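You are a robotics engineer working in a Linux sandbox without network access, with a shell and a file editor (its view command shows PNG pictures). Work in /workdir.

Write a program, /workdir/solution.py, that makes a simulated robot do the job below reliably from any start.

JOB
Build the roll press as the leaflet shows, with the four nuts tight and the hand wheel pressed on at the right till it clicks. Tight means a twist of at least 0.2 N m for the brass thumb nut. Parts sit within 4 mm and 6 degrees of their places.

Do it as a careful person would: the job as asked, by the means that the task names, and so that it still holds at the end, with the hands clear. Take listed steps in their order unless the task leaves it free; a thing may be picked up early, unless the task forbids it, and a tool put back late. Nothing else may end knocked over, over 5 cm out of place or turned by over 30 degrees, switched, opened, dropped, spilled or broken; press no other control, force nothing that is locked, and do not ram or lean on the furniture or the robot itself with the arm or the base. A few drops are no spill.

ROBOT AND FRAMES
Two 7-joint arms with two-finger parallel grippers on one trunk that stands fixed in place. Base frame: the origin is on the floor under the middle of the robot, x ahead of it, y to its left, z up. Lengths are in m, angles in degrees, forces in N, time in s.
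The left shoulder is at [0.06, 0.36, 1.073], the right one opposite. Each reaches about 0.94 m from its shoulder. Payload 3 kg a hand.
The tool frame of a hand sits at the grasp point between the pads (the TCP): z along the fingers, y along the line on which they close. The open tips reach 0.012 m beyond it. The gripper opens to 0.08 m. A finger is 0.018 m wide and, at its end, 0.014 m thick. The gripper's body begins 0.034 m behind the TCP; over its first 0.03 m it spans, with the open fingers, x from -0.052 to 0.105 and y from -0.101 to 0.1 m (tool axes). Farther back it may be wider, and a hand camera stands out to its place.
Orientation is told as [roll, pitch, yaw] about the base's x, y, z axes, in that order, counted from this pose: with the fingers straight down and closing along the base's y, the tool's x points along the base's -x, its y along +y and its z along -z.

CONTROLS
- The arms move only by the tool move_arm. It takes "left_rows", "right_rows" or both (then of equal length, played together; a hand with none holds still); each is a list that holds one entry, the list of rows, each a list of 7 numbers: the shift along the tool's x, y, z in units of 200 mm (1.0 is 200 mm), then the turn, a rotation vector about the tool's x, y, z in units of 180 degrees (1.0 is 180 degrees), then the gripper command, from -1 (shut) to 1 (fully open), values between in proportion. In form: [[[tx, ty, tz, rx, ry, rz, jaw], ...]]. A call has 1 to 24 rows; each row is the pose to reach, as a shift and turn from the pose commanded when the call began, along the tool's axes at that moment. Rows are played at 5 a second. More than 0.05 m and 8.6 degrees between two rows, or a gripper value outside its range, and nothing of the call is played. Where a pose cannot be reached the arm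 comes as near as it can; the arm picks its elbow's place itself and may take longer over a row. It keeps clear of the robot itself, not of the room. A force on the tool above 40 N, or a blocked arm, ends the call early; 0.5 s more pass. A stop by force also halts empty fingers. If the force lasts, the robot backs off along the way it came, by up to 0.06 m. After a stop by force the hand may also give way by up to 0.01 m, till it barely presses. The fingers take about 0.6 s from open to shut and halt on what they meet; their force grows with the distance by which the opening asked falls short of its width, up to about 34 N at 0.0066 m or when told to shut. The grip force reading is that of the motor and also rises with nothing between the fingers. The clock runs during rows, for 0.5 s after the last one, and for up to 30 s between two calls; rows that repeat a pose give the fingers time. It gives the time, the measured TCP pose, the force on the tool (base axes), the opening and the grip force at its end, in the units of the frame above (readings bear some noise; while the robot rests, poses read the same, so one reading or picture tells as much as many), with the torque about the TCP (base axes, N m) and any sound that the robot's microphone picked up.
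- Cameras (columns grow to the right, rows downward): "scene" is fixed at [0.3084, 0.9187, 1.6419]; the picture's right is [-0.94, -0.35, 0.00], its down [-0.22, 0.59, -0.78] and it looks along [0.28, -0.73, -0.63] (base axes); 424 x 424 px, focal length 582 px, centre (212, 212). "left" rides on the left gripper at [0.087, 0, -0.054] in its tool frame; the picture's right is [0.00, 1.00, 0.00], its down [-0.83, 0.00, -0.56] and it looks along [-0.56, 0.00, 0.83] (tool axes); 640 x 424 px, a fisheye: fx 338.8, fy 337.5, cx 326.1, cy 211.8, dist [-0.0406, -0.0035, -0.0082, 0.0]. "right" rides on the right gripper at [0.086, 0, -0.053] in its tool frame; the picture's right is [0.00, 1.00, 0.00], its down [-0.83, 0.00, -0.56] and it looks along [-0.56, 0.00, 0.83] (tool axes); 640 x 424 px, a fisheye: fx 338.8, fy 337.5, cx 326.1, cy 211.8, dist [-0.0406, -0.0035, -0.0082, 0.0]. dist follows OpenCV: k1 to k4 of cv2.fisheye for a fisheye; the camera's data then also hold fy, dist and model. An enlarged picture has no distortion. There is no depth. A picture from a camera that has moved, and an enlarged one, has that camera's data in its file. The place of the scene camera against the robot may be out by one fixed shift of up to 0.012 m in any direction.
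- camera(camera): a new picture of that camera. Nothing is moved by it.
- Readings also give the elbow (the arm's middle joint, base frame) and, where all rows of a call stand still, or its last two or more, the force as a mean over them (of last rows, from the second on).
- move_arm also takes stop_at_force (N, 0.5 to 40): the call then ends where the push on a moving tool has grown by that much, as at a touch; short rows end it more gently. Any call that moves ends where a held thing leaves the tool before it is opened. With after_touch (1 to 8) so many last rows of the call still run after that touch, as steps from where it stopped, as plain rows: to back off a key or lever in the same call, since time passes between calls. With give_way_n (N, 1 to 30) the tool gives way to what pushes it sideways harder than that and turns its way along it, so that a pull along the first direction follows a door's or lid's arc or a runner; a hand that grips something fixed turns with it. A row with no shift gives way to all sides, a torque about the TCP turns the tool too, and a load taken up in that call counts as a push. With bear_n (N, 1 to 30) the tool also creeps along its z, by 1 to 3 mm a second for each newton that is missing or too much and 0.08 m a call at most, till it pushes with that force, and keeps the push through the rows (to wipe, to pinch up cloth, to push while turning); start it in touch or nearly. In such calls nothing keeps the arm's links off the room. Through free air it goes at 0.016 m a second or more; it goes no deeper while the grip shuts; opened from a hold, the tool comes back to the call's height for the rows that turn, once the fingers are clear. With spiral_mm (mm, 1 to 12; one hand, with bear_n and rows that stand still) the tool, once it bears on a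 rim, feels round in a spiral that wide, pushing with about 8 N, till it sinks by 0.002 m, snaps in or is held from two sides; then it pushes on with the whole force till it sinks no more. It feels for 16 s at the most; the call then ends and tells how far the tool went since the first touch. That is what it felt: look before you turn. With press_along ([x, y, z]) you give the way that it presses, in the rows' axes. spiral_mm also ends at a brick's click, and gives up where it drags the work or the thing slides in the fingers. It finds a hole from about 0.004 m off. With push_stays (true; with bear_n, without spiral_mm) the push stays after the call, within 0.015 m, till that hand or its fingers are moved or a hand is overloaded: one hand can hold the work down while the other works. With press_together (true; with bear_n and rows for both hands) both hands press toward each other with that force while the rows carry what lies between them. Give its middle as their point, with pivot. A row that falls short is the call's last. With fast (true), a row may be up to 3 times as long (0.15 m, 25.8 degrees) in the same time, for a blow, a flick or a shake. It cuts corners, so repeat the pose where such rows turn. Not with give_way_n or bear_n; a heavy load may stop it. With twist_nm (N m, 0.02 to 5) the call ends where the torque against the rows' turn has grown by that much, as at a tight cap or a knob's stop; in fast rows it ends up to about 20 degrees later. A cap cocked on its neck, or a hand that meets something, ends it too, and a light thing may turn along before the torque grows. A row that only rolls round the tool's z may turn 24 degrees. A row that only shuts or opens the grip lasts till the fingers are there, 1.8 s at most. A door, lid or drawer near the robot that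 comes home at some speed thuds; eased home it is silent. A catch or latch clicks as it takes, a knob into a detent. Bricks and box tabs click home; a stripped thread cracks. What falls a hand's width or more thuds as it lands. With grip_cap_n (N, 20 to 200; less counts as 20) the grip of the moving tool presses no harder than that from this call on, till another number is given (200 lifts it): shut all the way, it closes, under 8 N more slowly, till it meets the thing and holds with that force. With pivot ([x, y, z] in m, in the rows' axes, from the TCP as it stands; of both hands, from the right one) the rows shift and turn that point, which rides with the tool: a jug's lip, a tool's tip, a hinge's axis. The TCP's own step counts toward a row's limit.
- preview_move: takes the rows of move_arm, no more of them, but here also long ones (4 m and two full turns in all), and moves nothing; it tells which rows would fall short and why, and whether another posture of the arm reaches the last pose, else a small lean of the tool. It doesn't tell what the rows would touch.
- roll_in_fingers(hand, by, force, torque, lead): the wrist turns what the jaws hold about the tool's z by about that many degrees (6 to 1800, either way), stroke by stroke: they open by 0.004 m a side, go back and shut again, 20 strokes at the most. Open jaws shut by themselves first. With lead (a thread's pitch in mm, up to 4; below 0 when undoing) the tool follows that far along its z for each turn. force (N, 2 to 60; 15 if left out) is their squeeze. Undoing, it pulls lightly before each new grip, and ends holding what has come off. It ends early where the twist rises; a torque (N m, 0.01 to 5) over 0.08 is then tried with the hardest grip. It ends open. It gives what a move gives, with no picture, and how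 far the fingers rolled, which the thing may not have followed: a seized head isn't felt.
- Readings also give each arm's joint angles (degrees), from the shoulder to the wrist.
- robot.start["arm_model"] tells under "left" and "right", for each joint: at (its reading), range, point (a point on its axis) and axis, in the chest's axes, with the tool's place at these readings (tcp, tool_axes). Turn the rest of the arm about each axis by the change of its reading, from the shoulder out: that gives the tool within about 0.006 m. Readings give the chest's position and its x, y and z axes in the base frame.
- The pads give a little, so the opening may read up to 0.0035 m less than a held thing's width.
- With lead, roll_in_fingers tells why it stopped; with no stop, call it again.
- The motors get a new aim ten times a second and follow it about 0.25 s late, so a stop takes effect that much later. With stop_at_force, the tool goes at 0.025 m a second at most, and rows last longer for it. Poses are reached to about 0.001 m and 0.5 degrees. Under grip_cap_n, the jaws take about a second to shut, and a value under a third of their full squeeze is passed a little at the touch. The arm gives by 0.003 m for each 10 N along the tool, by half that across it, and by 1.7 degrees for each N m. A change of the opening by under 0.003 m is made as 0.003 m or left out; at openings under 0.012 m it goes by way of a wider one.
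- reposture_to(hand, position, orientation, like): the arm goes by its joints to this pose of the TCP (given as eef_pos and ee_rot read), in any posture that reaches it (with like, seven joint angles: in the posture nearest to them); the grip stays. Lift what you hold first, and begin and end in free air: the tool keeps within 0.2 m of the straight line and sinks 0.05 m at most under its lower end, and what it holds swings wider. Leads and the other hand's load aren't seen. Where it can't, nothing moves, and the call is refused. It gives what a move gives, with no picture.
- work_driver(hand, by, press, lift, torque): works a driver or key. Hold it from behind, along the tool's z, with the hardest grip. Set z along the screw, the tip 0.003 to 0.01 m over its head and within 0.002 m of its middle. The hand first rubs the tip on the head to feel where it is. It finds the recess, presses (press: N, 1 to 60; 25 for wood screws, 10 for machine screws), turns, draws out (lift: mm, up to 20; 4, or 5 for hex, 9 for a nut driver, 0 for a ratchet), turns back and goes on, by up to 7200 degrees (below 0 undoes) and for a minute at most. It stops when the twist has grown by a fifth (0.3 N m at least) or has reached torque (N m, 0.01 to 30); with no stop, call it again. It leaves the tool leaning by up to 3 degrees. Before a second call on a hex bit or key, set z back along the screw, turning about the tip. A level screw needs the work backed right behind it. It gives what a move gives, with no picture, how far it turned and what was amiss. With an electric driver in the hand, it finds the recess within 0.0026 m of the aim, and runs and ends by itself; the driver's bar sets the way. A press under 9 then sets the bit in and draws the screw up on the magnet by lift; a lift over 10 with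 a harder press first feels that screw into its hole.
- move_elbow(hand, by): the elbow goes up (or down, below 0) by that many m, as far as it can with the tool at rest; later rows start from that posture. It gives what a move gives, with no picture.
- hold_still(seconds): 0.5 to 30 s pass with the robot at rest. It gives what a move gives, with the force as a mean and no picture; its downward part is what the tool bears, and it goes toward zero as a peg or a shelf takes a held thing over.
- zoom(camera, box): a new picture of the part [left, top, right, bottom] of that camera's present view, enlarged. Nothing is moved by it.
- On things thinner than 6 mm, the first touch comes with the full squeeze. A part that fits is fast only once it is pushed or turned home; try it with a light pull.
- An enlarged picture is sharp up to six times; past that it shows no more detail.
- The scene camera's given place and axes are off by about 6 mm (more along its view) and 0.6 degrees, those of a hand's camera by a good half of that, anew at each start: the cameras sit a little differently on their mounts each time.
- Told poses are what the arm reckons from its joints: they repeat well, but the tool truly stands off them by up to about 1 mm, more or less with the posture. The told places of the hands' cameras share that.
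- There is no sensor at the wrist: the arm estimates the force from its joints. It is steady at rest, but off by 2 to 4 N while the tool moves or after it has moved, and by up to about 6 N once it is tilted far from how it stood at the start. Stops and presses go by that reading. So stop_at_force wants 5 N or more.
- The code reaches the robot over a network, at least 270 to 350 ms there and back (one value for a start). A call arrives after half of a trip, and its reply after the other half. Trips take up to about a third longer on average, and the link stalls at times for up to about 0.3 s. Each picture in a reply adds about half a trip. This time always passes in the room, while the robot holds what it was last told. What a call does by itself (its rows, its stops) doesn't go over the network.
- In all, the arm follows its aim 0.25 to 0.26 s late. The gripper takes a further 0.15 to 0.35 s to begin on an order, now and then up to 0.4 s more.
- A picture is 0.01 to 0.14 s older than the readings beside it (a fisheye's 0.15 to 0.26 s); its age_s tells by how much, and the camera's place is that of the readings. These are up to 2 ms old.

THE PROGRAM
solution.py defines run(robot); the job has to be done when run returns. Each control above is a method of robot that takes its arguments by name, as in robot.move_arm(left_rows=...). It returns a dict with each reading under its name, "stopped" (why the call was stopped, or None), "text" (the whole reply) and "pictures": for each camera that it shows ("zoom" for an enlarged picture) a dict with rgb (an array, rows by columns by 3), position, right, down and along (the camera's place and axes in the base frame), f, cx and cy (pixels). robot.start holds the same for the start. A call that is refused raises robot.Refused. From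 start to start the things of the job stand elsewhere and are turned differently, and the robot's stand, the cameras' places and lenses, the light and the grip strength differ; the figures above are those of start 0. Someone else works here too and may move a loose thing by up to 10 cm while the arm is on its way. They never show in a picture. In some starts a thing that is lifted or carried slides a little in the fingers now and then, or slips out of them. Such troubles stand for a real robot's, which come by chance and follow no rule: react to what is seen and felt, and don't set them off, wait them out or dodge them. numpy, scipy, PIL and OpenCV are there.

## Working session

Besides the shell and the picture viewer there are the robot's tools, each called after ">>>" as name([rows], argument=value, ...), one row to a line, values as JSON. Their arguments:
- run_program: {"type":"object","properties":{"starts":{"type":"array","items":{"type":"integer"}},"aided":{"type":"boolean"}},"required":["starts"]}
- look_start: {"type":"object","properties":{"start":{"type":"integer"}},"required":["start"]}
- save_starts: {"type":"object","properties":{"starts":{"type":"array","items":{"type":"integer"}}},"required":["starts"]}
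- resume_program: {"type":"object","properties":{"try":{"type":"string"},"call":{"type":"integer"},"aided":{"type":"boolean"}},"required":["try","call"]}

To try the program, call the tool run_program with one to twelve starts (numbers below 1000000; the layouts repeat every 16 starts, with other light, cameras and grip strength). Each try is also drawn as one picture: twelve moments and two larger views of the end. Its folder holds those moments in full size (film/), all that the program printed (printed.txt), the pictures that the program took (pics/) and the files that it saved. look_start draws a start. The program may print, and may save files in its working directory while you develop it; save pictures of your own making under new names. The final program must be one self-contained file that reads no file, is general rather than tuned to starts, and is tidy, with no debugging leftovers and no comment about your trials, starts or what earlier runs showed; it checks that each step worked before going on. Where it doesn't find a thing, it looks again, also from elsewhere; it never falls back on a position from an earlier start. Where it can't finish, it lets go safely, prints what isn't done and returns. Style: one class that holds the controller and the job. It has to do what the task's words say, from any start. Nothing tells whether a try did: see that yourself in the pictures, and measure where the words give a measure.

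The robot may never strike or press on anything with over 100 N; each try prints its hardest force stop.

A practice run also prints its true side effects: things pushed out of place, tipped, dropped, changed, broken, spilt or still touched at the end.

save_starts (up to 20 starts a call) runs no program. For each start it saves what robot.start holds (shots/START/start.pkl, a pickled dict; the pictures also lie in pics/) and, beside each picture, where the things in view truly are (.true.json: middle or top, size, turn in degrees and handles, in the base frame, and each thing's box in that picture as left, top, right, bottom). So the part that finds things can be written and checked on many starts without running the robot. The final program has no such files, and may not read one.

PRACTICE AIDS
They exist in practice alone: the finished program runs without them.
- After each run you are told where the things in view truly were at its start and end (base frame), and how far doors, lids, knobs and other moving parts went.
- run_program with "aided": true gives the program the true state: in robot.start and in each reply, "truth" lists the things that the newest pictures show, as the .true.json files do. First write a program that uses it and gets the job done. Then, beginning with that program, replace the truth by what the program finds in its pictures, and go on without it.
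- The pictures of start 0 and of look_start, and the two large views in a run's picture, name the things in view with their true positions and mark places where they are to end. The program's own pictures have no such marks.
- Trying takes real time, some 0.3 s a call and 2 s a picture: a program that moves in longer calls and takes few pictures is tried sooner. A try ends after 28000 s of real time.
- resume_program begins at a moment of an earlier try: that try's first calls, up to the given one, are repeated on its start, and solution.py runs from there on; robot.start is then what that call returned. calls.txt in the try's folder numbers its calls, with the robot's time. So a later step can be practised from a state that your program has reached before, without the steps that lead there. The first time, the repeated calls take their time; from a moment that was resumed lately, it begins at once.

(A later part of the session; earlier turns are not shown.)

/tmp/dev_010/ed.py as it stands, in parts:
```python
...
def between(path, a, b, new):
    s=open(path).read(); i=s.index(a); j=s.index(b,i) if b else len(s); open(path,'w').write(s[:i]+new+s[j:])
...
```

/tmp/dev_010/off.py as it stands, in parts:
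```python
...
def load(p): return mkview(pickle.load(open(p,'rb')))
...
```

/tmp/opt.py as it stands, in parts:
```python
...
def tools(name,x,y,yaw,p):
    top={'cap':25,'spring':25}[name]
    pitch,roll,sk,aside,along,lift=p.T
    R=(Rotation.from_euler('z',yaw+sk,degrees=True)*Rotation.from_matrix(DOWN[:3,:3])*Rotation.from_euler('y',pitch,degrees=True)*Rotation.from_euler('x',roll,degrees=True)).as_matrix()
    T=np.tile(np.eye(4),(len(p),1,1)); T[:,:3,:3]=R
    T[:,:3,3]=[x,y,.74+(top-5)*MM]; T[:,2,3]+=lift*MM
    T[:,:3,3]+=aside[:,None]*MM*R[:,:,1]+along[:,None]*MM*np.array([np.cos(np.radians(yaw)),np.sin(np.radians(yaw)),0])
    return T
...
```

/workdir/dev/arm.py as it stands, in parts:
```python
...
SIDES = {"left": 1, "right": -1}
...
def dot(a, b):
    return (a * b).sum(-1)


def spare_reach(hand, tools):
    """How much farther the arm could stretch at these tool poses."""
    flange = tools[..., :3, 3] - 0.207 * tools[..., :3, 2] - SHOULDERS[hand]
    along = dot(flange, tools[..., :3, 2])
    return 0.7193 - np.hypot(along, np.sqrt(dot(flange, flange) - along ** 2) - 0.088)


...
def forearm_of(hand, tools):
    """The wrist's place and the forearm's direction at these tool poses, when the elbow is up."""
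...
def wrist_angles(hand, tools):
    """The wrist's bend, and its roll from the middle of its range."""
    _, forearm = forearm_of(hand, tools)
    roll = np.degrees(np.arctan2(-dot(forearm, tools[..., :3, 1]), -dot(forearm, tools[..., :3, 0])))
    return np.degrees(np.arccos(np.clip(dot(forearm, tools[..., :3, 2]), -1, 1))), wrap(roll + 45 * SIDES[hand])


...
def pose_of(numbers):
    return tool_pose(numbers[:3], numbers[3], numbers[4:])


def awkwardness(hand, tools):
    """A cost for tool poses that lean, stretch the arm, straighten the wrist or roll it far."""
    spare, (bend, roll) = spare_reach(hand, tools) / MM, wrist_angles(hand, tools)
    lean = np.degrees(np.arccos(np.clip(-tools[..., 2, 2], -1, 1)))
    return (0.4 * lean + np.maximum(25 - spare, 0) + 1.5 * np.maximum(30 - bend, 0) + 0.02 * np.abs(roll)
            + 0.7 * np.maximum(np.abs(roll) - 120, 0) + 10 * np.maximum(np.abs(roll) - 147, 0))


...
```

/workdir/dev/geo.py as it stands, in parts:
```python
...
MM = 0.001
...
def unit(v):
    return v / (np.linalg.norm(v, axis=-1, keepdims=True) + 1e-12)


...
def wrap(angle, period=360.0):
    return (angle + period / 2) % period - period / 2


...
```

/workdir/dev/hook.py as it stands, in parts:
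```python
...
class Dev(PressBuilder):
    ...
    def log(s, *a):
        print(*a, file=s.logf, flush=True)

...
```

```bash
cd /workdir; cat dev/see.py
```

```text
# ---------------------------------------------------------------- finding things on the table

CELL = 2 * MM
CUBE = 3 * MM
PROOF = 0.52
CELLS = np.stack(np.meshgrid(np.arange(0.44, 1.12, CELL), np.arange(-0.9, 0.9, CELL), indexing="ij"), -1)


def cells_at(height):
    return np.dstack([CELLS, np.full(CELLS.shape[:2], height)])


def cast(eye, points, height):
    """Where the rays from the eye through points meet a level plane."""
    return eye + (points - eye) * ((eye[2] - height) / np.maximum(eye[2] - points[..., 2:], 1e-3))


def paint(image, spots, value=1):
    """Fills the convex hull of spots given as (column, row)."""
    hull = cv2.convexHull(np.round(np.clip(spots, -2000, 2000) * 8).astype(np.int32))
    cv2.fillConvexPoly(image, hull, value, shift=3)


def swell(mask, cells):
    return cv2.dilate(mask.astype(np.uint8), cv2.getStructuringElement(cv2.MORPH_ELLIPSE, (2 * cells + 1,) * 2)) > 0


def patches(mask, least, most=np.inf):
    """The solid patches of a mask whose area, in square mm, lies between two bounds."""
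    mask = cv2.morphologyEx(mask.astype(np.uint8), cv2.MORPH_OPEN, np.ones((3, 3), np.uint8))
    count, numbers, stats, _ = cv2.connectedComponentsWithStats(swell(mask, 1).astype(np.uint8))
    return [numbers == n for n in range(1, count) if least < stats[n, cv2.CC_STAT_AREA] * (CELL / MM) ** 2 < most]


def label_table(view, height, covers, bench):
    """The colour class that a picture shows at each cell of the table's plane."""
    hidden = np.zeros(view.rgb.shape[:2], np.uint8)
    for thing, frame in covers:
        for points in thing.hulls:
            paint(hidden, to_pixels(view, carry(inv(view.eye) @ frame, points)))
    points = carry(inv(view.eye), cells_at(height))
    pixels = to_pixels(view, points)
    seen = (in_picture(view, pixels) & (unit(points)[..., 2] > 0.55)
            & (np.linalg.norm(CELLS - view.eye[:2, 3], axis=-1) < 1.8 * (view.eye[2, 3] - height))
            & (sample(swell(hidden, 3).astype(np.uint8), pixels) == 0))
    rgb = sample(cv2.GaussianBlur(view.rgb.astype(np.float32), (0, 0), 0.7), pixels)
    log = np.log(rgb + 4)
    tone = np.dstack([log.mean(2), log[..., 0] - log[..., 1], log[..., 1] - log[..., 2]])
    grey = seen & bench & (np.abs(tone[..., 1]) < 0.17) & (np.abs(tone[..., 2] - 0.12) < 0.2)
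    if grey.sum() < 100:
        return np.full(seen.shape, HIDDEN, np.uint8)
    typical = table = np.median(tone[grey], 0)
    likely = seen * np.exp(-((tone[..., 1] - typical[1]) / 0.065) ** 2)
    coarse = np.s_[::5, ::5]
    for slack in (0.35, 0.2, 0.15):
        misfit = ((tone - table)[coarse] / [slack, 0.1, 0.1]) ** 2
        weight = (likely[coarse] * np.exp(-misfit.sum(2)))[..., None]
        smooth = cv2.GaussianBlur(np.dstack([weight * tone[coarse], weight]), (0, 0), 2.5)
        table = cv2.resize((smooth[..., :3] + 0.01 * typical) / (smooth[..., 3:] + 0.01), seen.shape[::-1])
    bright, red, warm = np.moveaxis(tone - table, -1, 0)
    tests = {HIDDEN: ~seen, RED: (red > 0.3) & (warm < 0.6 * red), BLUE: warm < -0.45, FLOOR: red < -0.22,
             GOLD: (warm > 0.22) & (red > -0.05), GLARE: rgb[..., 0] > 245, DARK: bright < -0.25, LIGHT: bright > 0.22}
    return np.select(list(tests.values()), list(tests), PLAIN).astype(np.uint8)


def outline(thing, frame, eye, height, size):
    """The cells that a thing hides from the eye, in a square centred on the cell behind its middle."""
    image = np.zeros((size, size), np.uint8)
    centre = cast(eye, frame[:3, 3], height)
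    for points in thing.hulls:
        paint(image, (cast(eye, carry(frame, points), height) - centre)[:, 1::-1] / CELL + size // 2)
    return image


def cell_of(points):
    return np.round((points[..., :2] - CELLS[0, 0]) / CELL).astype(int)


def window(image, cell, size, outside):
    """The square of an image that is centred on a cell."""
    shift = np.float32([[1, 0, size // 2 - cell[1]], [0, 1, size // 2 - cell[0]]])
    return cv2.warpAffine(image, shift, (size, size), flags=cv2.INTER_NEAREST, borderValue=outside)


def hides(thing, frame, eye, height):
    """The cells that a thing hides from the eye."""
    image = np.zeros(CELLS.shape[:2], np.uint8)
    for points in thing.hulls:
        paint(image, (cast(eye, carry(frame, points), height)[:, :2] - CELLS[0, 0])[:, ::-1] / CELL)
    return image > 0


def lying(name, rest, frame, slack=6):
    """A part on the table: its kind, its way of resting, its pose, and by how many steps that may be off."""
    return Record(name=name, rest=rest, pose=frame, slack=slack, fresh=False, astray=False, share=0, proof=0,
                  range=np.inf)


def resting(kind, frame):
    """Which of its ways of resting a part has at a pose, and the pose in the terms of that way."""
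    frames = frame @ kind.same
    levels = np.array([frames[:, 2, :3] @ rest[2, :3] for rest, _ in kind.rests])
    rest, way = np.unravel_index(levels.argmax(), levels.shape)
    return rest, frames[way]


def match_outline(name, labels, blob, eye, height):
    """For each way that a kind can lie, the pose whose outline best covers its colours near a blob."""
    kind, spots = KINDS[name], np.argwhere(blob)
    cell = np.round((spots.min(0) + spots.max(0)) / 2).astype(int)
    size = 2 * int(np.linalg.norm(kind.points, axis=1).max() * 1.4 / CELL + 4) + 1
    slack = max(np.ptp(spots, axis=0).max() // 2 - size // 5, 6)
    wide = size + 2 * slack
    worth = kind.weights[window(labels, cell, wide, HIDDEN)]
    worth = np.where(swell(window(blob.astype(np.uint8), cell, wide, 0), 3), worth, np.minimum(worth, 0))

    def behind(shift, rest):
        spot = np.array([*(CELLS[tuple(cell)] + shift * CELL), height])
        return pose(cast(eye, spot, height + rest[2, 3]) - rest[:3, 3])

    def trial(rest, yaw):
        image = outline(kind.shape, behind(0, rest) @ turn(yaw * Z) @ rest, eye, height, size)
        gains = cv2.matchTemplate(worth, image.astype(np.float32), cv2.TM_CCORR)
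        return gains.max() * (CELL / MM) ** 2, yaw, *np.unravel_index(gains.argmax(), gains.shape)

    found = []
    for number, (rest, period) in enumerate(kind.rests):
        best = max(trial(rest, yaw) for yaw in range(0, min(period, 180), 18))
        if period > 1:
            best = max(best, trial(rest, best[1] - 6), trial(rest, best[1] + 6))
        gain, yaw, *shift = best
        found += [(gain, lying(name, number, behind(np.array(shift) - slack, rest) @ turn((yaw + half) * Z) @ rest))
                  for half in range(0, period, 180)]
    return found


def guesses_at(blob, labels, eye, height):
    """Parts that a blob may show: those whose outlines fit it best, and round ones under its bright spots."""
    colours = np.bincount(labels[blob], minlength=HIDDEN + 1) * (CELL / MM) ** 2
    ranked = sorted((entry for name, kind in KINDS.items()
                     if name not in ("long roll", "cradle") and colours @ (kind.weights > 0.5) > 100
                     for entry in match_outline(name, labels, blob, eye, height)),
                    key=lambda entry: -entry[0] * (1.5 if entry[1].rest == 0 else 1))
    guesses = [guess for gain, guess in ranked[:7] if gain > 0.5 * ranked[0][0]]
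    for spot in patches(blob & np.isin(labels, (LIGHT, GLARE, RED)), 120, 1000):
        middle = np.array([*CELLS[spot].mean(0), height])
        for name in ("spring", "nut", "wheel"):
            half = KINDS[name].rests[0][0][2, 3]
            guesses.append(lying(name, 0, pose(cast(eye, middle, height + 2 * half) - half * Z)))
    return guesses


def slide(frame, numbers):
    """A pose moved by x, y, z in mm and turned about the vertical by degrees."""
    return pose(frame[:3, 3] + np.asarray(numbers[:3]) * MM, turn(numbers[3] * Z)[:3, :3] @ frame[:3, :3])


def in_camera(view, covers):
    return [(thing, inv(view.eye) @ frame) for thing, frame in covers]


def refine(guess, view, labels, height, covers):
    """A part with its edges fitted to a picture, and with how well edges and colours bear it out."""
    kind, eye = KINDS[guess.name], view.eye[:3, 3]
    term = view, kind.shape, lambda numbers: inv(view.eye) @ slide(guess.pose, numbers), in_camera(view, covers)
    ticks = 1.25 * np.arange(-guess.slack, guess.slack + 1)
    numbers, hits = best_fit(term, [ticks, ticks, [0], 2 * ticks if kind.rests[guess.rest][1] > 1 else [0]],
                             [9, 9, 0.01, 15])
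    part = lying(guess.name, guess.rest, slide(guess.pose, numbers), guess.slack)
    part.cells, part.range = hides(kind.shape, part.pose, eye, height), np.linalg.norm(part.pose[:3, 3] - eye)
    inside = np.append(labels[part.cells], HIDDEN)
    around = np.append(labels[swell(part.cells, 5) & ~swell(part.cells, 2)], HIDDEN)
    part.whole = (np.concatenate([inside, around]) != HIDDEN).mean()
    part.free = np.isin(around, (PLAIN, YELLOW, HIDDEN)).mean()
    part.share, part.fill = hits.mean(), kind.weights[inside].mean()
    part.proof = part.share + 0.3 * part.fill + 0.4 * (part.free - 1) - 0.15 * (part.rest > 0)
    part.merit = (part.proof - 0.4) * len(hits) + 0.1 * part.fill * len(inside)
    return part


def stub_contrast(frame, view, labels, height):
    """How much the place where a long roll at this pose has its stub stands out; nan if it is hidden."""
    patch = np.stack(np.meshgrid(np.arange(-9, 10), np.arange(-83, -72, 2), 0), -1)[:, :, 0] * MM
    points, eye = carry(frame, patch), (inv(frame) @ view.eye)[:3, 3]
    cells = np.clip(cell_of(cast(view.eye[:3, 3], points, height)), 0, np.array(labels.shape) - 1)
    clear = np.all([labels[cells[..., 0], cells[..., 1]] != HIDDEN]
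                   + [hit_depth(solid, eye, patch - eye, -2 * MM) > 1 for solid in KINDS["short roll"].shape.solids],
                   (0, 2))
    if clear.sum() < 3:
        return np.nan
    across = np.median(sample(view.lab, to_pixels(view, carry(inv(view.eye), points)))[clear], 0)
    return np.min([np.linalg.norm(across[6:13] - flank.mean(0), axis=1) for flank in (across[:3], across[-3:])], 0).max()


def name_roll(part, view, labels, height, hints):
    """Tells the long roll from the short one by its stub, seen now or else before, and which way it lies."""
    frames = [part.pose @ end for end in spins(Z, 180)]
    before = [9 * any(hint.name == "long roll" and alike(KINDS[hint.name], hint.pose, frame, 0.02, 40) for hint in hints)
              for frame in frames]
    contrasts = np.array([stub_contrast(frame, view, labels, height) for frame in frames])
    contrasts = np.where(np.isnan(contrasts), before, contrasts)
    part.name, part.pose = "long roll" if contrasts.max() > 8 else "short roll", frames[contrasts.argmax()]


def find_parts(view, labels, height, covers, bounds, hints):
    """The loose parts that a picture shows among the cells of a mask. Hints are parts as they may well lie."""
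    found, taken = [], np.zeros(labels.shape, bool)
    trials = [refine(hint, view, labels, height, covers) for hint in hints]
    sure = [part for part in trials if part.proof > (0.55 if "roll" in part.name else 0.9)]
    fresh = bounds
    for _ in range(3):
        settled = np.any([taken] + [swell(part.cells, 3) for part in sure], 0)
        for blob in patches(~np.isin(labels, (PLAIN, YELLOW, BLUE, FLOOR, HIDDEN)) & ~settled, 150, 20000):
            if bounds[blob].mean() > 0.5 and fresh[blob].any():
                trials += [refine(guess, view, labels, height, covers)
                           for guess in guesses_at(blob, labels, view.eye[:3, 3], height)]
        before = taken
        for part in sorted(trials, key=lambda part: -part.merit):
            if part.proof > PROOF and part.whole > 0.5 and taken[part.cells].mean() < 0.4:
                found.append(part)
                taken = taken | swell(part.cells, 3)
        labels, fresh = np.where(taken & (labels != HIDDEN), PLAIN, labels), swell(taken & ~before, 2)
    for part in found:
        if "roll" in part.name:
            name_roll(part, view, labels, height, hints)
    return [part for part in found if part.whole > 0.85]


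def find_cradle(view, labels, height, covers, bench):
    """The pose of the rolls' cradle, if a picture shows all of it."""
    for blob in patches(swell((labels == GOLD) & bench, 8), 12000):
        _, guess = match_outline("cradle", labels, blob, view.eye[:3, 3], height)[0]
        trials = [refine(lying("cradle", 0, guess.pose @ turn(yaw * Z)), view, labels, height, covers)
                  for yaw in (0, 90)]
        best = max(trials, key=lambda trial: trial.share)
        if best.share > 0.45 and best.fill > 0.45 and best.whole > 0.9:
            return best.pose
    return None


def vote_space(kind, sights, corner, base):
    """How much several views agree that each cube of the space beyond a corner has the colours of a kind."""
    grid = corner + np.stack(np.mgrid[:140, :140, :70], -1).astype(np.float32) * CUBE
    height, low, block = base[2, 3] - BASE_HEIGHT, carry(inv(base), grid[:, :, :15]), BASE.solids[0]
    votes, voters = 0, 2
    for view, labels, _ in sights:
        cells = np.clip(cell_of(cast(view.eye[:3, 3], grid, height)), 0, np.array(labels.shape) - 1)
        colours, eye = labels[cells[..., 0], cells[..., 1]], (inv(base) @ view.eye)[:3, 3]
        colours[:, :, :15][hit_depth(block, eye, low - eye) < 1] = HIDDEN
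        votes, voters = votes + kind.weights[colours], voters + (colours != HIDDEN)
    votes[:, :, :15][(low[..., 2] < -BASE_HEIGHT - MM) | (gap_to(block, low) < -MM)] = -2
    return (votes / voters).astype(np.float32)


def vote_poses(kind, sights, spot, base):
    """Poses near a spot, level or of any tilt, that put a part's surface on its own colours in several views."""
    corner, chance = np.array([*(spot[:2] - 70 * CUBE), base[2, 3] - BASE_HEIGHT - CUBE]), np.random.default_rng(0)
    votes, points = vote_space(kind, sights, corner, base), 0.9 * chance.choice(kind.points, 60)

    def worth(middles, axes):
        cubes = np.round(((middles - corner)[:, None] + points @ np.swapaxes(axes, -1, -2)) / CUBE).astype(int)
        return votes.take(np.ravel_multi_index(np.moveaxis(cubes, -1, 0), votes.shape, mode="clip")).mean(-1)

    def climb(middle, axes, freedom):
        for scale in (3, 2, 1):
            changes = np.vstack([np.zeros(6), chance.normal(0, scale, (150, 6)) * freedom])
            tries = middle + changes[:, :3] * MM, Rotation.from_rotvec(changes[:, 3:], True).as_matrix() @ axes
            scores = worth(*tries)
            middle, axes = (values[scores.argmax()] for values in tries)
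        return scores.max(), pose(middle, axes)

    likely = np.argsort(-ndimage.uniform_filter(votes, 5).ravel())[:4500:3]
    middles, poses = corner + np.stack(np.unravel_index(likely, votes.shape), 1) * CUBE, []
    level = [(turn(yaw * Z) @ rest)[:3, :3] for rest, period in kind.rests for yaw in range(0, period, 10)]
    for turns, tilt in ((level, 0), (Rotation.random(400, 0).as_matrix(), 2.5)):
        table = np.array([worth(middles, axes) for axes in turns])
        found = [climb(middles[table[way].argmax()], turns[way], [1, 1, 1, tilt, tilt, 2.5])
                 for way in np.argsort(-table.max(1))[:30]]
        limit = len(poses) + 5
        for score, frame in sorted(found, key=lambda entry: -entry[0]):
            if score > 0.1 and len(poses) < limit and not any(alike(kind, frame, old, 5 * MM, 15) for old in poses):
                poses.append(frame)
    return poses


def find_astray(name, sights, spot, base):
    """A part that lies anyhow near a spot, or None. A sight is a view with its labels and its covers."""
    kind = KINDS[name]

    def fit(rough):
        terms = [(view, kind.shape, lambda numbers, view=view: inv(view.eye) @ rough @ nudge(numbers), covers)
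                 for view, _, covers in sights]
        numbers, hits = fit_edges(terms, [6, 6, 6, 10, 10, 10], [5, 4, 3, 2, 1.5, 1, 1])
        hits = np.concatenate(hits)
        return Record(pose=rough @ nudge(numbers), share=hits.mean(), merit=(hits - 0.4).sum())

    best = max(map(fit, vote_poses(kind, sights, spot, base)), key=lambda entry: entry.merit, default=None)
    for _ in range(2 * bool(best)):
        others = [fit(best.pose @ turn(angle * axis)) for axis in (X, Y, Z) for angle in (90, 180)]
        best = max(best, fit(best.pose), *others, key=lambda entry: entry.merit)
    if not best or best.share < 0.55:
        return None
    part = lying(name, *resting(kind, best.pose))
    part.astray, part.share = True, best.share
    return part


def overlap(one, other):
    points = carry(inv(one.pose) @ other.pose, KINDS[other.name].points)
    solids = KINDS[one.name].shape.solids
    return min(gap_to(solid, points).min() for solid in solids) < -MM or np.linalg.norm(points.mean(0)) < 0.012


def map_bench(labelled, height, base):
    """The cells on which parts may lie, and points on the leaflet that leans back behind the base."""
    seen = np.sum([labels != HIDDEN for labels in labelled], 0)
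    other = np.sum([~np.isin(labels, (PLAIN, HIDDEN)) for labels in labelled], 0)
    x, y = CELLS[:, 0, 0], CELLS[0, :, 1]
    off = other.sum(1) > 0.6 * seen.sum(1)
    front = x[off & (x < base[0] - 0.1)].max(initial=x[0])
    rows = (x > front) & (x < front + 0.38)
    off = other[rows].sum(0) > 0.75 * seen[rows].sum(0)
    sides = y[off & (y < base[1] - 0.2)].max(initial=y[0]), y[off & (y > base[1] + 0.2)].min(initial=y[-1])
    bench = (x > front)[:, None] & (y > sides[0]) & (y < sides[1])
    behind = bench & np.any([labels == LIGHT for labels in labelled], 0) & (CELLS[..., 0] > base[0] + 0.1)
    wall = [np.zeros((0, 3))]
    for sheet in patches(behind, 9000):
        sheet = np.maximum.accumulate(sheet, 0)
        bench &= ~sheet
        foot = np.array([[*CELLS[sheet[:, n].argmax(), n], height] for n in np.flatnonzero(sheet.any(0))[::6]])
        wall += [foot + [0.5 * up, 0, up] for up in np.arange(0, 0.3, 0.015)]
    return bench & (np.hypot(CELLS[..., 0], np.abs(CELLS[..., 1]) - 0.36) < 1.04), np.vstack(wall)
```

```bash
cd /workdir; cat dev/arm.py dev/kit.py
```

```text
# ---------------------------------------------------------------- the arms

SIDES = {"left": 1, "right": -1}
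SHOULDERS = {hand: np.array([0.06, side * 0.36, 1.073]) for hand, side in SIDES.items()}
PALM = [box([0, 0, -64], [44, 204, 60]), box([0, 0, -85], [60, 130, 50]), box([-40, 0, -72.5], [24, 40, 39]),
        box([52.5, 0, -86.5], [55, 14, 43]), box([89.5, 0, -64.5], [35, 30, 35]), box([0, 50, -130], [66, 90, 44]),
        rod([0, 0, -195], 2, 90, 190)]
WRIST = [rod([0, 38, 0], 1, 104, 176), box([44, 0, -5], [88, 90, 110])]
FOREARM = [box([0, 88, -95], [80, 60, 150]), rod([0, 0, -270], 2, 120, 220)]


@functools.lru_cache(64)
def gripper(opening):
    """The solids of a hand in the tool's frame."""
    links = (7.25, 1.5, [18, 14.5, 21]), (14.5, -15.5, [20, 15, 13]), (20.5, -29, [22, 13, 14])
    return [box([0, side * (opening / MM / 2 + out), z], size) for side in (-1, 1) for out, z, size in links] + PALM


def gripper_cover(opening):
    """What of a hand blocks the view of its own camera."""
    links = (9, 1.5, [20, 18, 23]), (22, -28, [26, 30, 40])
    return shape([box([0, side * (opening / MM / 2 + out), z], size) for side in (-1, 1) for out, z, size in links]
                 + [box([0, 0, -47], [46, 204, 26])])


def tool_pose(at, yaw=0.0, lean=(0.0, 0.0)):
    """A tool pose from its yaw and the rotation vector (x, y) that leans it."""
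    return pose(at) @ turn([*lean, 0]) @ turn(yaw * Z) @ DOWN


def dot(a, b):
    return (a * b).sum(-1)


def spare_reach(hand, tools):
    """How much farther the arm could stretch at these tool poses."""
    flange = tools[..., :3, 3] - 0.207 * tools[..., :3, 2] - SHOULDERS[hand]
    along = dot(flange, tools[..., :3, 2])
    return 0.7193 - np.hypot(along, np.sqrt(dot(flange, flange) - along ** 2) - 0.088)


def within_reach(hand, tool, spare):
    """The tool pose, drawn toward the shoulder as far as is needed to spare some reach."""
    tool = tool.copy()
    while spare_reach(hand, tool) < spare:
        tool[:3, 3] += 2 * MM * unit(SHOULDERS[hand] - tool[:3, 3] + 0.207 * tool[:3, 2])
    return tool


def viewpoints(hand, base):
    """Tool poses from which a hand's camera sees the base from different sides."""
    side = SIDES[hand]
    views = (((-0.04, 0.03, 0.19), 0, (0, 0)), ((-0.06, -0.03, 0.2), 55, (0, 0)), ((-0.09, 0.0, 0.2), -10, (0, -25)),
             ((-0.02, 0.11, 0.22), -90, (-25, -10)), ((-0.02, 0.07, 0.2), -90, (0, 0)),
             ((-0.07, 0.05, 0.22), -100, (15, -30)))
    return [within_reach(hand, tool_pose(base[:3, 3] + np.array(offset) * [1, side, 1], side * yaw,
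                                         (side * lean[0], lean[1])), 0.015) for offset, yaw, lean in views]


def forearm_of(hand, tools):
    """The wrist's place and the forearm's direction at these tool poses, when the elbow is up."""
    axis = tools[..., :3, 2]
    flange = tools[..., :3, 3] - 0.207 * axis - SHOULDERS[hand]
    forearm = unit(flange * [1, 1, 0])
    for _ in range(2):
        wrist = flange - 0.088 * unit(forearm - dot(forearm, axis)[..., None] * axis)
        span = np.linalg.norm(wrist, axis=-1)
        sag = np.arccos(np.clip((span ** 2 + 0.3928 ** 2 - 0.3266 ** 2) / (2 * 0.3928 * span), -1, 1)) + 0.21
        pitch = (np.arcsin(wrist[..., 2] / span) - sag)[..., None]
        forearm = np.cos(pitch) * unit(wrist * [1, 1, 0]) + np.sin(pitch) * Z
    return wrist + SHOULDERS[hand], forearm


def wrist_angles(hand, tools):
    """The wrist's bend, and its roll from the middle of its range."""
    _, forearm = forearm_of(hand, tools)
    roll = np.degrees(np.arctan2(-dot(forearm, tools[..., :3, 1]), -dot(forearm, tools[..., :3, 0])))
    return np.degrees(np.arccos(np.clip(dot(forearm, tools[..., :3, 2]), -1, 1))), wrap(roll + 45 * SIDES[hand])


def limbs(hand, tools, opening):
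    """Hand, wrist and forearm at tool poses: the solids of each, with their frames. The arms are mirror images."""
    wrist, forearm = forearm_of(hand, tools)
    across = unit(np.cross(tools[..., :3, 2], forearm))
    frames = [tools.copy(), tools.copy(), tools.copy()]
    for frame, along in zip(frames[1:], (tools[..., :3, 2], forearm)):
        frame[..., :3, :] = np.stack([np.cross(across, along), across, along, wrist], -1)
    return [(solids, frame * [1, SIDES[hand], 1, 1]) for solids, frame in zip((gripper(opening), WRIST, FOREARM), frames)]


def tool_numbers(hand, tool):
    """Place, yaw (as the wrist gets there) and lean of a tool pose."""
    axis = np.cross(-Z, tool[:3, 2])
    lean = unit(axis) * np.degrees(np.arctan2(np.linalg.norm(axis), -tool[2, 2]))
    rough = heading(tool[:3, 3] - SHOULDERS[hand]) - 45 * SIDES[hand] + wrist_angles(hand, tool)[1]
    yaw = rough + wrap(heading((turn(-lean) @ tool @ DOWN)[:3, 0]) - rough)
    return np.array([*tool[:3, 3], yaw, *lean[:2]])


def between(start, end, step):
    """The tool's numbers from after the start up to the end, in steps that a row may take."""
    change = end - start
    count = int(max(np.linalg.norm(change[:3]) / step, (abs(change[3]) + np.linalg.norm(change[4:])) / 7.5)) + 1
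    return np.linspace(start, end, count + 1)[1:]


def pose_of(numbers):
    return tool_pose(numbers[:3], numbers[3], numbers[4:])


def awkwardness(hand, tools):
    """A cost for tool poses that lean, stretch the arm, straighten the wrist or roll it far."""
    spare, (bend, roll) = spare_reach(hand, tools) / MM, wrist_angles(hand, tools)
    lean = np.degrees(np.arccos(np.clip(-tools[..., 2, 2], -1, 1)))
    return (0.4 * lean + np.maximum(25 - spare, 0) + 1.5 * np.maximum(30 - bend, 0) + 0.02 * np.abs(roll)
            + 0.7 * np.maximum(np.abs(roll) - 120, 0) + 10 * np.maximum(np.abs(roll) - 147, 0))


def strain(hand, tools):
    """How awkward tool poses are for an arm; inf where it cannot take them."""
    able = (spare_reach(hand, tools) > 2 * MM) & (np.abs(wrist_angles(hand, tools)[1]) < 152) & (tools[..., 2, 2] < 0.09)
    return np.where(able, awkwardness(hand, tools), np.inf)


def lowest(bodies):
    """The height of the lowest point of bodies, which are solids with their frame or frames."""
    return np.min([frames[..., 2, 3] + frames[..., 2, :3] @ solid.middle - np.abs(frames[..., 2, :3]) @ solid.half
                   for solids, frames in bodies for solid in solids], 0)


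def least_gaps(bodies, points):
    """The room between bodies and a few points, for many frames at once."""
    gaps = []
    for solids, frames in bodies:
        local = (points - frames[:, None, :3, 3]) @ frames[:, :3, :3]
        gaps += [gap_to(solid, local).min(1) for solid in solids]
    return np.min(gaps, 0)


def clearances(bodies, points, way, lengths):
    """The room between bodies and points, as the bodies go each of the lengths along a way."""
    room = np.full(len(lengths), 0.02)
    for solids, frame in bodies:
        local, step = carry(inv(frame), points), frame[:3, :3].T @ way
        for solid in solids:
            middle, half = solid.middle + step * lengths[-1] / 2, solid.half + np.abs(step) * lengths[-1] / 2
            near = local[(np.abs(local - middle) < half + 0.01).all(1)]
            if len(near):
                room = np.minimum(room, gap_to(solid, near - lengths[:, None, None] * step).min(1))
    return room


def height_over(bodies, points, margin):
    """How far bodies must rise to pass over all points."""
    rise = 0.0
    for solids, frame in bodies:
        for solid in solids:
            middle, half = carry(frame, solid.middle), np.abs(frame[:3, :3]) @ solid.half + margin
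            under = points[(np.abs(points[:, :2] - middle[:2]) < half[:2]).all(1)]
            down = np.where(np.abs(frame[2, :3]) < 1e-6, 1e-6, -frame[2, :3])
            ends = [(solid.middle + side * (solid.half + margin) - carry(inv(frame), under)) / down for side in (-1, 1)]
            enters, leaves = np.minimum(*ends).max(1), np.maximum(*ends).min(1)
            rise = max(rise, leaves[enters < leaves].max(initial=0))
    return rise


# ---------------------------------------------------------------- choosing grips

APPROACH = 65 * MM
STAND_OFF = 16 * MM
SLIDE_OFF = 22 * MM
GRAZE = -3 * MM


def way_off(tools, way):
    """The direction nearest to a way in which open fingers slide off what lies between them."""
    closing = tools[..., :3, 1]
    return unit(way - dot(closing, way)[..., None] * closing)


class Station:
    """All the ways in which a hand can hold a part at one pose. Their room is checked only when asked for."""

    def __init__(self, hand, kind, frame, extra, check):
        self.hand, self.kind, self.frame, self.check = hand, kind, frame, check
        self.tools = frame @ kind.tools
        self.costs = strain(hand, self.tools)
        for hold, tools, costs in zip(kind.grips, self.tools, self.costs):
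            able = np.isfinite(costs)
            if able.any():
                costs[able] += extra(hold, tools[able])
        self.least = self.costs.min(1)
        self.known = {}

    def best(self, number):
        """The cheapest tool pose for one grip, with its cost and what the check found."""
        if number not in self.known:
            best = Record(cost=np.inf)
            for way in np.argsort(self.costs[number])[:30]:
                if self.costs[number, way] >= best.cost:
                    break
                tool = self.tools[number, way]
                penalty, detail = self.check(self.kind.grips[number], tool)
                if self.costs[number, way] + penalty < best.cost:
                    best = Record(cost=self.costs[number, way] + penalty, tool=tool, detail=detail,
                                  frame=self.frame @ self.kind.same[way])
            self.known[number] = best
        return self.known[number]

    def close_to(self, tool):
        """The cheapest tool pose for the first grip among those that are turned little from a given one."""
        cosines = ((self.tools[..., :3, :3] * tool[:3, :3]).sum((-1, -2)) - 1) / 2
        angles = np.degrees(np.arccos(np.clip(cosines, -1, 1)))
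        self.costs += np.where(angles < 35, angles, np.inf)
        return self.best(0)


def grip_bounds(source, target):
    return source.least + target.least + [hold.cost for hold in source.kind.grips]


def cheapest_move(source, target, ceiling=np.inf):
    """The best grip with which one hand takes a part from one station to another, if any costs under the ceiling."""
    bounds, best = grip_bounds(source, target), None
    for number in np.argsort(bounds)[:40]:
        hold = source.kind.grips[number]
        if bounds[number] >= ceiling:
            break
        if source.best(number).cost < ceiling:
            cost = hold.cost + source.best(number).cost + target.best(number).cost
            if cost < ceiling:
                ceiling = cost
                best = Record(cost=cost, hand=source.hand, grip=hold, pick=source.best(number),
                              place=target.best(number))
    return best


def crowding(room):
    """The cost of having little room."""
    return 3 * max(6 - room / MM, 0) + 20 * max(1 - room / MM, 0)


# ---------------------------------------------------------------- the kit, in mm; a part's frame sits at its middle

DOWN = pose(axes=np.diag([-1.0, 1.0, -1.0]))
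POST_TIP = 130 * MM
BASE_HEIGHT = 40 * MM
SLOTS = np.array([[-33, 0, 21], [33, 0, 21]]) * MM
PLAIN, DARK, LIGHT, GOLD, RED, BLUE, YELLOW, FLOOR, GLARE, HIDDEN = range(10)


def ring(middle, axis, diameter):
    return circle(np.array(middle) * MM, axis, diameter * MM / 2, 1.5 * MM)


def oblong(middle, length, width, step):
    corners = (middle + np.array([[-1, -1, 0], [1, -1, 0], [1, 1, 0], [-1, 1, 0]]) * [length, width, 0] / 2) * MM
    return np.vstack([line(start, end, step * MM) for start, end in zip(corners, np.roll(corners, 1, 0))])


def spins(axis, step=15):
    return [turn(angle * axis) for angle in range(0, 360, step)]


def grip(tool, width, cost, play=8):
    """A way to hold a part: the tool's pose in the part's frame, and the opening with which to come and go."""
    return Record(tool=tool, width=width * MM, cost=cost, opening=min(width + 2 * play, 80) * MM)


def top_grips(height, width):
    """Grips from above on an upright part."""
    return [grip(pose([0, 0, (height + lift) * MM]) @ DOWN @ turn(pitch * Y), width, 2 * lift)
            for pitch in range(-40, 41, 5) for lift in (0, 3)]


def all_round_grips(facing, width, backs, cost, middle=0.0):
    """Grips from every side that close along one line."""
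    return [grip(pose(middle * MM * Z) @ facing @ spin @ pose(-back * MM * Z), width, cost + back)
            for spin in spins(Y, 10) for back in backs]


def kind(thing, colours, same, rests, grips):
    """A kind of part: how much each colour speaks for it, the turns that leave it the same, its grips, and its
    poses at rest on a table, each with the yaw after which it looks the same again. The first is upright."""
    points = skin(thing.solids)
    rests = [(pose(-carry(turn(rest), points)[:, 2].min() * Z) @ turn(rest), period) for rest, period in rests]
    weights = np.array([colours.get(colour, -1.0) for colour in range(HIDDEN)] + [0.0], np.float32)
    return Record(shape=thing, weights=weights, points=points, same=np.array(same), rests=rests, grips=grips,
                  tools=np.array([np.array(same) @ hold.tool for hold in grips]))


def tipping(kind, frame):
    """By how many degrees a part of a kind is tipped from upright."""
    return np.degrees(np.arccos((frame @ kind.same)[:, 2, 2].max().round(3)))


def block_kind(height, grooved, colours):
    holes = [ring([x, 0, side * height / 2], 2, 10.5) for x in (-27, 27) for side in (-1, 1)]
    grooves = [rod([0, 0, side * height / 2], 1, 13, 20) for side in grooved]
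    same, rests = spins(Z, 180), [(0 * X, 180), (90 * X, 360), (90 * Y, 360), (180 * X, 180)]
    if len(grooved) == 2:
        same, rests = same + [spin @ turn(180 * X) for spin in same], [(rest, 180) for rest, _ in rests[:3]]
    grips = (top_grips(height / 2 - 8, 20) + all_round_grips(DOWN, 20, (4, 10, 24), 50)
             + all_round_grips(turn(90 * X), height, (8, 24), 50) + all_round_grips(turn(90 * Z), 76, (4, 10), 100))
    return kind(shape([box([0, 0, 0], [76, 20, height], 0.7)], grooves, holes), colours, same, rests, grips)


def round_kind(solids, marks, colours, grips):
    same, rests = spins(Z), [(0 * X, 1), (90 * X, 360), (180 * X, 1)]
    if len(solids) == 1:
        same, rests = same + [spin @ turn(180 * X) for spin in same], [(0 * X, 1), (90 * X, 180)]
    return kind(shape(solids, marks=marks), colours, same, rests, grips)


def roll_kind(journals, period):
    same = [spin @ end for spin in spins(Y, 2) for end in spins(Z, period)]
    grips = [grip(turn(side * Z) @ DOWN @ nudge([along, 0, -back, 0, pitch, 0]), 34, 3 * back + along / 2, play)
             for side in range(-90, period - 90, 180) for along in (0, 9) for pitch in range(-20, 21, 10)
             for back, play in ((2, 5), (6, 3.5))]
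    return kind(shape([rod([0, 0, 0], 1, 34, 80, 1.0), *journals]), {LIGHT: 1, GLARE: 1, DARK: 0.6, PLAIN: 0.1, YELLOW: 0.1},
                same, [(0 * X, period)], grips)


KINDS = {
    "saddle": block_kind(28, [1], {DARK: 1, PLAIN: -0.5}),
    "middle": block_kind(35, [-1, 1], {GOLD: 1, GLARE: 0.7, DARK: 0}),
    "cap": block_kind(25, [-1], {LIGHT: 1, GLARE: 1, DARK: 0.5, PLAIN: -0.2}),
    "short roll": roll_kind([rod([0, 0, 0], 1, 11.7, 127, 0.8)], 180),
    "long roll": roll_kind([rod([0, -3.2, 0], 1, 11.7, 133.4, 0.8), rod([0, -78, 0], 1, 8, 17, 0.6)], 360),
    "spring": round_kind([rod([0, 0, 0], 2, 18, 25)], [ring([0, 0, z], 2, 9.2) for z in (-12.5, 12.5)],
                         {RED: 1, GLARE: 0.4, LIGHT: 0, DARK: 0},
                         top_grips(5.5, 18) + all_round_grips(DOWN, 18, (4, 10), 50)),
    "nut": round_kind([rod([0, 0, 2.5], 2, 25.7, 11), rod([0, 0, -5.5], 2, 15.5, 5)],
                      [ring([0, 0, z], 2, 8.7) for z in (-8, 8)], {GOLD: 1, GLARE: 0.9, LIGHT: 0, DARK: 0},
                      top_grips(6.5, 25.7) + all_round_grips(DOWN, 25.7, (4, 8), 50, 2.5)),
    "wheel": round_kind([rod([0, 0, 9], 2, 51.3, 14), rod([0, 0, -7], 2, 23.7, 18)], [ring([0, 0, 16], 2, 22.1)],
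                        {DARK: 1, GLARE: 0.5, LIGHT: 0.5, PLAIN: 0}, top_grips(9, 51.3)
                        + all_round_grips(DOWN, 51.3, (0, 6), 50, 9)),
    "cradle": kind(shape([box([0, 0, 0], [130, 120, 4])], step=2.5), {GOLD: 1, GLARE: 0.3, LIGHT: 0.3, DARK: 0, PLAIN: -0.2},
                   [np.eye(4)], [(0 * X, 90)], []),
}

POSTS = [np.array([x, y, 0]) * MM for x in (-27.1, 27.1) for y in (-52, 52)]
BASE = shape([box([0, 0, -20.85], [120, 170.1, 40.9], 4.3)]
             + [rod(post / MM + 62.6 * Z, 2, 7.8, 136, 0.95) for post in POSTS],
             marks=[oblong([-50.7, 0, -0.4], 13.4, 60.3, 2.5)], step=2.5)
BASE_TRIM = shape([box([-50.7, 0, 0], [14, 61, 1]), *BASE.solids[1:]])
POST_POINTS = np.array([post + (POST_TIP - drop * MM) * Z for post in POSTS for drop in (2, 25, 50, 80)])
BASE_POINTS = np.vstack([skin(BASE.solids[:1], 8 * MM), skin(BASE.solids[1:], 6 * MM),
                         oblong([0, 0, -1], 120, 170, 2)[:, :3]])


def one_grip(name, hold):
    """A kind of part for which one grip alone comes into question, if one is given."""
    kind = KINDS[name]
    return Record(**{**vars(kind), "grips": [hold], "tools": (kind.same @ hold.tool)[None]}) if hold else kind


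def nearest(frames, frame):
    """Of several poses, the one that is turned least from a given one."""
    return frames[(frames[:, :3, :3] * frame[:3, :3]).sum((1, 2)).argmax()]


def alike(kind, one, other, gap, degrees):
    """Whether two poses of a part are the same, to within a distance and an angle."""
    change = inv(one) @ nearest(other @ kind.same, one)
    return np.linalg.norm(change[:3, 3]) < gap and np.linalg.norm(turn_of(change)) < degrees


def steps():
    """The leaflet's steps in their order: each part's kind and its pose on the base."""
    def pair(name, height):
        return [(name, pose([0, post[1], height * MM])) for post in POSTS[:2]]

    def four(name, height):
        return [(name, pose(post + height * MM * Z)) for post in POSTS[::-1]]

    return [pair("saddle", 14), [("short roll", pose(27.5 * MM * Z))], pair("middle", 45.5),
            [("long roll", pose(62.5 * MM * Z))], pair("cap", 75.5), four("spring", 100.5), four("nut", 128),
            [("wheel", pose([0, -86 * MM, 62.5 * MM]) @ turn(90 * X))]]
```

```bash
cd /workdir; grep -h -B3 -A1 "out of reach" runs/012_*/log.txt | cut -c1-260 | head -40; cat /tmp/a3.py; cat dev/ev8.py | head -50
```

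```text
!! about[6s] nut [746.27  79.53 788.39] tip 67 s0.59 [([0.744, 0.08, 0.788], 0), ([0.659, -0.075, 0.748], 0)]
== nut #378 t949.0 real1698
 plan[9.4s] nut left c112 w26 pick 737.8 81.8 792.1 -202 -23 -79 -> press 752.6 152.2 917.8 -75 14 4
  #379 t969.2 l travel<approach 730.2 79.5 933.6 -192 -19 -74 e[-5.91  3.18 38.88] 10.2 F[-1.2  1.3 -0.6] w41.8 q[  14   31   11  109 -164   38  -14]  {'left hand out of reach, approached as far as the arm can': 'row 22 (row 22: joint 5 at its end (1 is at the
!! setback: left hand out of reach, approached as far as the arm can
== nut #379 t969.2 real1722
 plan[176.5s] nut left c174 w26 pick 737.8 81.8 792.1 -201 -21 -74 -> press 806.8 48.2 917.8 -180 -0 -10
  #380 t1000.6 l travel<approach 733.4 75.7 936.4 -197 -19 -74 e[-2.71 -0.62 79.57] 3.4 F[-2.3  3.7 -1.7] w41.8 q[  12   32   13  108 -164   38  -20]  {'left hand out of reach, approached as far as the arm can': 'row 3 (row 3: joint 5 at its end (1 is at the s
!! setback: left hand out of reach, approached as far as the arm can
== nut #380 t1000.6 real1930
 plan[179.3s] nut right c176 w26 pick 737.8 81.8 792.1 160 -16 -60 -> press 753.5 48.1 918.4 30 2 -4
  #381 t1036.6 l travel<park 709.2 189.5 954.5 -400 -15 -61 e[ 0.23 -0.55  0.58] 0.1 F[-1.3  1.9  0.2] w41.8 q[ -58   64   75  120 -149   36   69]  
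  #382 t1039.8 l travel<park 708.8 194.8 955.1 42 -16 -60 e[ 1.47 -2.89  0.15] 97.4 F[ 0.1  1.  -0.4] w41.8 q[ -65   99   86  124 -151   52  119]  {'left hand out of reach, approached as far as the arm can': 'row 12 (row 12: joint 2, 7 at its end (1 is at the 
!! setback: left hand out of reach, approached as far as the arm can
  #383 t1044.0 l travel<park 600.0 699.4 1021.0 20 -0 0 e[-0.   -0.6   0.42] 0.5 F[0.8 1.2 0.8] w41.8 q[-93  68  93  96 -68  91  24]  
exec(open('/workdir/dev/ev8.py').read())
from multiprocessing import Pool
C=pickle.load(open('/tmp/about.pkl','rb'))
def one(i):
    c=C[i]; b,V,o,spot,true=load_case(c); t=time.time(); S=sights_of(b,V,o); name=c['name']; k=KINDS[name]
    p=find_astray(name,S,spot,V[0].base); s=f"{i} {c['run'][9:]} {name} {true['centre']} {true['tilt']} d{np.linalg.norm((true['at']-spot)[:2])*1000:.0f} [{time.time()-t:.0f}s] "
    if not p: 
        P=vote_poses(k,S,spot,V[0].base); return s+'NONE '+' '.join(f"{np.linalg.norm(f[:3,3]-true['at'])*1000:.0f}" for f in P)
    e=(carry(p.pose,[0,-0.0113*(name=='long roll'),0])-true['at'])*1000
    return s+f"e{e.round(1)} tip {tipping(k,p.pose):.0f} s{p.share:.2f}"
cv2.setNumThreads(1)
for s in Pool(2).map(one,[int(a) for a in sys.argv[1:]] or range(len(C))): print(s)
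# offline look_about cases
exec(open('/workdir/dev/ev.py').read())
import re
def about_cases(runs):
    out=[]
    for run in runs:
        L=open(run+'/log.txt').read().split('\n'); ps=[]; seen=set()
        for l in L:
            m=re.match(r'  #(\d+) pic (\d+) look_about',l)
            if m: ps.append((int(m.group(1)),int(m.group(2))))
            m=re.match(r'!! about\[\d+s\] (.*?) (None|\[)',l)
            if m:
                st=max(f for f in glob.glob(run+'/state_*_about.pkl') if int(f.split('state_')[1][:4])<ps[-6][0])
                out.append(dict(run=run,name=m.group(1),state=st,call=ps[-6][0],pics=[f'{run}/p{n:03d}_look_about.pkl' for _,n in ps[-6:]],line=l)); ps=[]
    return out
def load_case(c):
    b=PressBuilder.__new__(PressBuilder); b.__dict__.update(back(pickle.load(open(c['state'],'rb')),{})); V=[pic(p) for p in c['pics']]
    others=[(KINDS[p.name].shape,p.pose) for p in b.loose]; name=c['name']
    side=SIDES[V[0].hand]; spot=V[0].tool[:3,3]-[-0.04,0.03*side,0.19]
    off=V[0].base[:3,3]-[.78,round(V[0].base[1,3],1),.78]
    T={}
    for v in V:
        for t in v.truth or []:
            if KIND.get(t['name'])==name:
                at=np.array(t['centre'])+off
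                known=[p.pose[:3,3] for p in b.parts(name)]+[(V[0].base@g)[:3,3] for n,g in b.built if n==name]
                if all(np.linalg.norm(at-k)>0.015 for k in known): T[tuple(t['centre'])]=dict(t,at=at)
    true=min(T.values(),key=lambda t:np.linalg.norm((t['at']-spot)[:2]),default=None)
    return b,V,others,spot,true
def sights_of(b,V,others):
    out=[]
    for view in V:
        covers=b.covers(view)+others
        labels=b.labels_of(view,[(BASE_TRIM if thing is BASE else thing,frame) for thing,frame in covers])
        labels[~b.bench | hides(Record(hulls=[b.wall]), np.eye(4), view.eye[:3, 3], b.table)] = HIDDEN
        out.append((view,labels,in_camera(view,covers)))
    return out
def show_case(c,half=0.075,size=200,items=()):
    b,V,others,spot,true=load_case(c); S=sights_of(b,V,others); top=[];bot=[]
    for v,l,cov in S:
        px=to_pixels(v,carry(inv(v.eye),true['at'])); r=half/np.linalg.norm(true['at']-v.eye[:3,3])*338
        g=np.stack(np.meshgrid(*[np.linspace(-r,r,size)]*2),-1)+px
        im=draw(v,items,1,covers=cov) if items else v.rgb[:,:,::-1]
        top.append(cv2.remap(np.ascontiguousarray(im),*np.moveaxis(g.astype(np.float32),-1,0),cv2.INTER_LINEAR))
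        cl=cell_of(cast(v.eye[:3,3],true['at'],b.table)); w=int(half*v.eye[2,3].__sub__(b.table)/(v.eye[2,3]-true['at'][2])/CELL)
        bot.append(cv2.resize(labim(window(l,cl,2*w+1,HIDDEN)),(size,size),interpolation=0))
    return np.vstack([np.hstack(top),np.hstack(bot)])
```

```bash
cd /workdir; cat dev/ed.py; cat > /tmp/q5.py <<'E'
exec(open('/workdir/dev/ev.py').read())
import re
R=[]
for f in glob.glob('/workdir/runs/01[02]_*/log.txt'):
    for l in open(f):
        m=re.match(r'  #\d+ t\S+ ([lr]) \S+ (\S+) (\S+) (\S+) (\S+) (\S+) (\S+) .* q\[(.*?)\]',l)
        if m:
            hand='left' if m[1]=='l' else 'right'; n=np.array([float(m[i]) for i in range(2,8)]); n[:3]*=MM
            t=pose_of(n); q=np.array(m[8].split(),float)
            _,fa=forearm_of(hand,t); side=unit(np.cross(Z,fa)); down=np.cross(side,fa)
            sw=np.degrees(np.arctan2(t[:3,2]@side,t[:3,2]@down))
            R.append((sw,q[4],q[2],wrist_angles(hand,t)[0],q[5],np.linalg.norm(n[4:]),'out of reach' in l))
R=np.array(R); print(len(R))
for a in range(-180,180,20):
    s=R[(R[:,0]>=a)&(R[:,0]<a+20)]
    if len(s): print(a,len(s),'q5',np.percentile(s[:,1],[0,50,100]),'q3',np.percentile(s[:,2],[0,50,100]),'bend',np.percentile(s[:,3],[0,50,100]).round(),'oor',s[:,6].sum())
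E
OMP_NUM_THREADS=1 python3 /tmp/q5.py; python3 - <<'E'
import pickle,glob
s=pickle.load(open(glob.glob('/workdir/shots/*/start.pkl')[0],'rb'))
print([j['range'] for j in s['arm_model']['left']['joints']] if 'joints' in s['arm_model']['left'] else s['arm_model']['left'])
E
```

```text
def sub(path, old, new, count=1):
    s=open(path).read(); assert old in s, (path, old[:60]); open(path,'w').write(s.replace(old,new,count))
def between(path, a, b, new):
    s=open(path).read(); i=s.index(a); j=s.index(b,i) if b else len(s); open(path,'w').write(s[:i]+new+s[j:])
M,H,A,K,S,G=('/workdir/dev/%s.py'%n for n in ('main','hook','arm','kit','see','geo'))
5287
-180 1 q5 [-151. -151. -151.] q3 [86. 86. 86.] bend [16. 16. 16.] oor 1.0
-140 12 q5 [-140. -132.  -18.] q3 [-43.  -6.   4.] bend [10. 34. 40.] oor 0.0
-120 12 q5 [-80. -79. -62.] q3 [-59. -48. -47.] bend [45. 47. 59.] oor 0.0
-100 4 q5 [-76.   -6.5  67. ] q3 [-76.    0.5  44. ] bend [20. 26. 32.] oor 0.0
-80 9 q5 [-78. -54.  49.] q3 [-38. -37.  22.] bend [25. 35. 36.] oor 0.0
-60 86 q5 [-72.  -44.5  52. ] q3 [-21.   9.  47.] bend [22. 36. 71.] oor 0.0
-40 285 q5 [-67. -20.  42.] q3 [-21.  11.  68.] bend [13. 36. 83.] oor 0.0
-20 727 q5 [-46. -13.  35.] q3 [-30.  12.  50.] bend [ 8. 52. 93.] oor 0.0
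0 3767 q5 [-68.  -8.  28.] q3 [-49.   9.  93.] bend [14. 59. 88.] oor 0.0
20 196 q5 [-63. -20.  27.] q3 [-20.  13.  65.] bend [18. 45. 70.] oor 0.0
40 100 q5 [-83. -48.  52.] q3 [-23.   8.  51.] bend [20. 36. 58.] oor 0.0
60 26 q5 [-94.   3.  60.] q3 [-13.   42.5  58. ] bend [23. 50. 94.] oor 0.0
80 43 q5 [-58.  54.  65.] q3 [-56.  42.  51.] bend [20. 86. 96.] oor 0.0
100 16 q5 [-65.  37.  52.] q3 [-56.  65.  77.] bend [46. 60. 68.] oor 0.0
160 3 q5 [-164. -164. -149.] q3 [11. 13. 75.] bend [17. 35. 36.] oor 2.0
{'at': [9.38, 0.61, 5.17, 126.83, -0.07, 52.55, 14.6], 'range': [[-164.0, 164.0], [-99.0, 99.0], [-164.0, 164.0], [6.0, 174.0], [-164.0, 164.0], [-33.0, 179.0], [-209.0, 119.0]], 'point': [[0.06, 0.36, 0.0], [0.06, 0.36, 0.0], [0.0633, 0.3595, 0.316], [0.1432, 0.3387, 0.3151], [0.4868, 0.2493, 0.1472], [0.4868, 0.2493, 0.1472], [0.572, 0.2271, 0.0402]], 'axis': [[0.0, 0.0, -1.0], [0.163, 0.9866, 0.0], [-0.0105, 0.0017, -0.9999], [0.2513, 0.9679, -0.001], [-0.7684, 0.2001, 0.6078], [0.252, 0.9677, 0.0], [-0.0003, 0.0001, 1.0]], 'slides': [False, False, False, False, False, False, False], 'tcp': [0.572, 0.2271, -0.0598], 'tool_axes': [[-1.0, 0.0, -0.0003], [0.0, 1.0, -0.0001], [0.0003, -0.0001, -1.0]]}
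```

```bash
cd /workdir; python3 - <<'E'
exec(open('dev/ed.py').read())
between(A,'def wrist_angles','def limbs','''def wrist_angles(hand, tools):
    """The wrist's bend, its roll from the middle of its range, and how far the bend is swivelled from downward."""
    _, forearm = forearm_of(hand, tools)
    axis, side = tools[..., :3, 2], unit(np.cross(Z, forearm))
    roll = np.degrees(np.arctan2(-dot(forearm, tools[..., :3, 1]), -dot(forearm, tools[..., :3, 0])))
    swivel = np.degrees(np.arctan2(dot(axis, side), dot(axis, np.cross(side, forearm))))
    return np.degrees(np.arccos(np.clip(dot(forearm, axis), -1, 1))), wrap(roll + 45 * SIDES[hand]), swivel


''')
between(A,'def awkwardness','def lowest','''def awkwardness(hand, tools):
    """A cost for tool poses that lean, stretch the arm, straighten the wrist or turn it far."""
    spare, (bend, roll, swivel) = spare_reach(hand, tools) / MM, np.abs(wrist_angles(hand, tools))
    lean = np.degrees(np.arccos(np.clip(-tools[..., 2, 2], -1, 1)))
    return (0.4 * lean + np.maximum(25 - spare, 0) + 1.5 * np.maximum(30 - bend, 0) + 0.02 * roll
            + 0.7 * np.maximum(roll - 120, 0) + 10 * np.maximum(roll - 147, 0) + 5 * np.maximum(swivel - 115, 0))


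def strain(hand, tools):
    """How awkward tool poses are for an arm; inf where it cannot take them."""
    _, roll, swivel = np.abs(wrist_angles(hand, tools))
    able = (spare_reach(hand, tools) > 2 * MM) & (roll < 152) & (swivel < 140) & (tools[..., 2, 2] < 0.09)
    return np.where(able, awkwardness(hand, tools), np.inf)


''')
E
cat /tmp/a2.py; OMP_NUM_THREADS=1 python3 /tmp/a2.py 7 9 10
```

```text
exec(open('/workdir/dev/ev8.py').read())
C=pickle.load(open('/tmp/about.pkl','rb'))
cv2.imwrite('v/a.png',np.vstack([show_case(C[int(i)],size=190) for i in sys.argv[1:]]))
```

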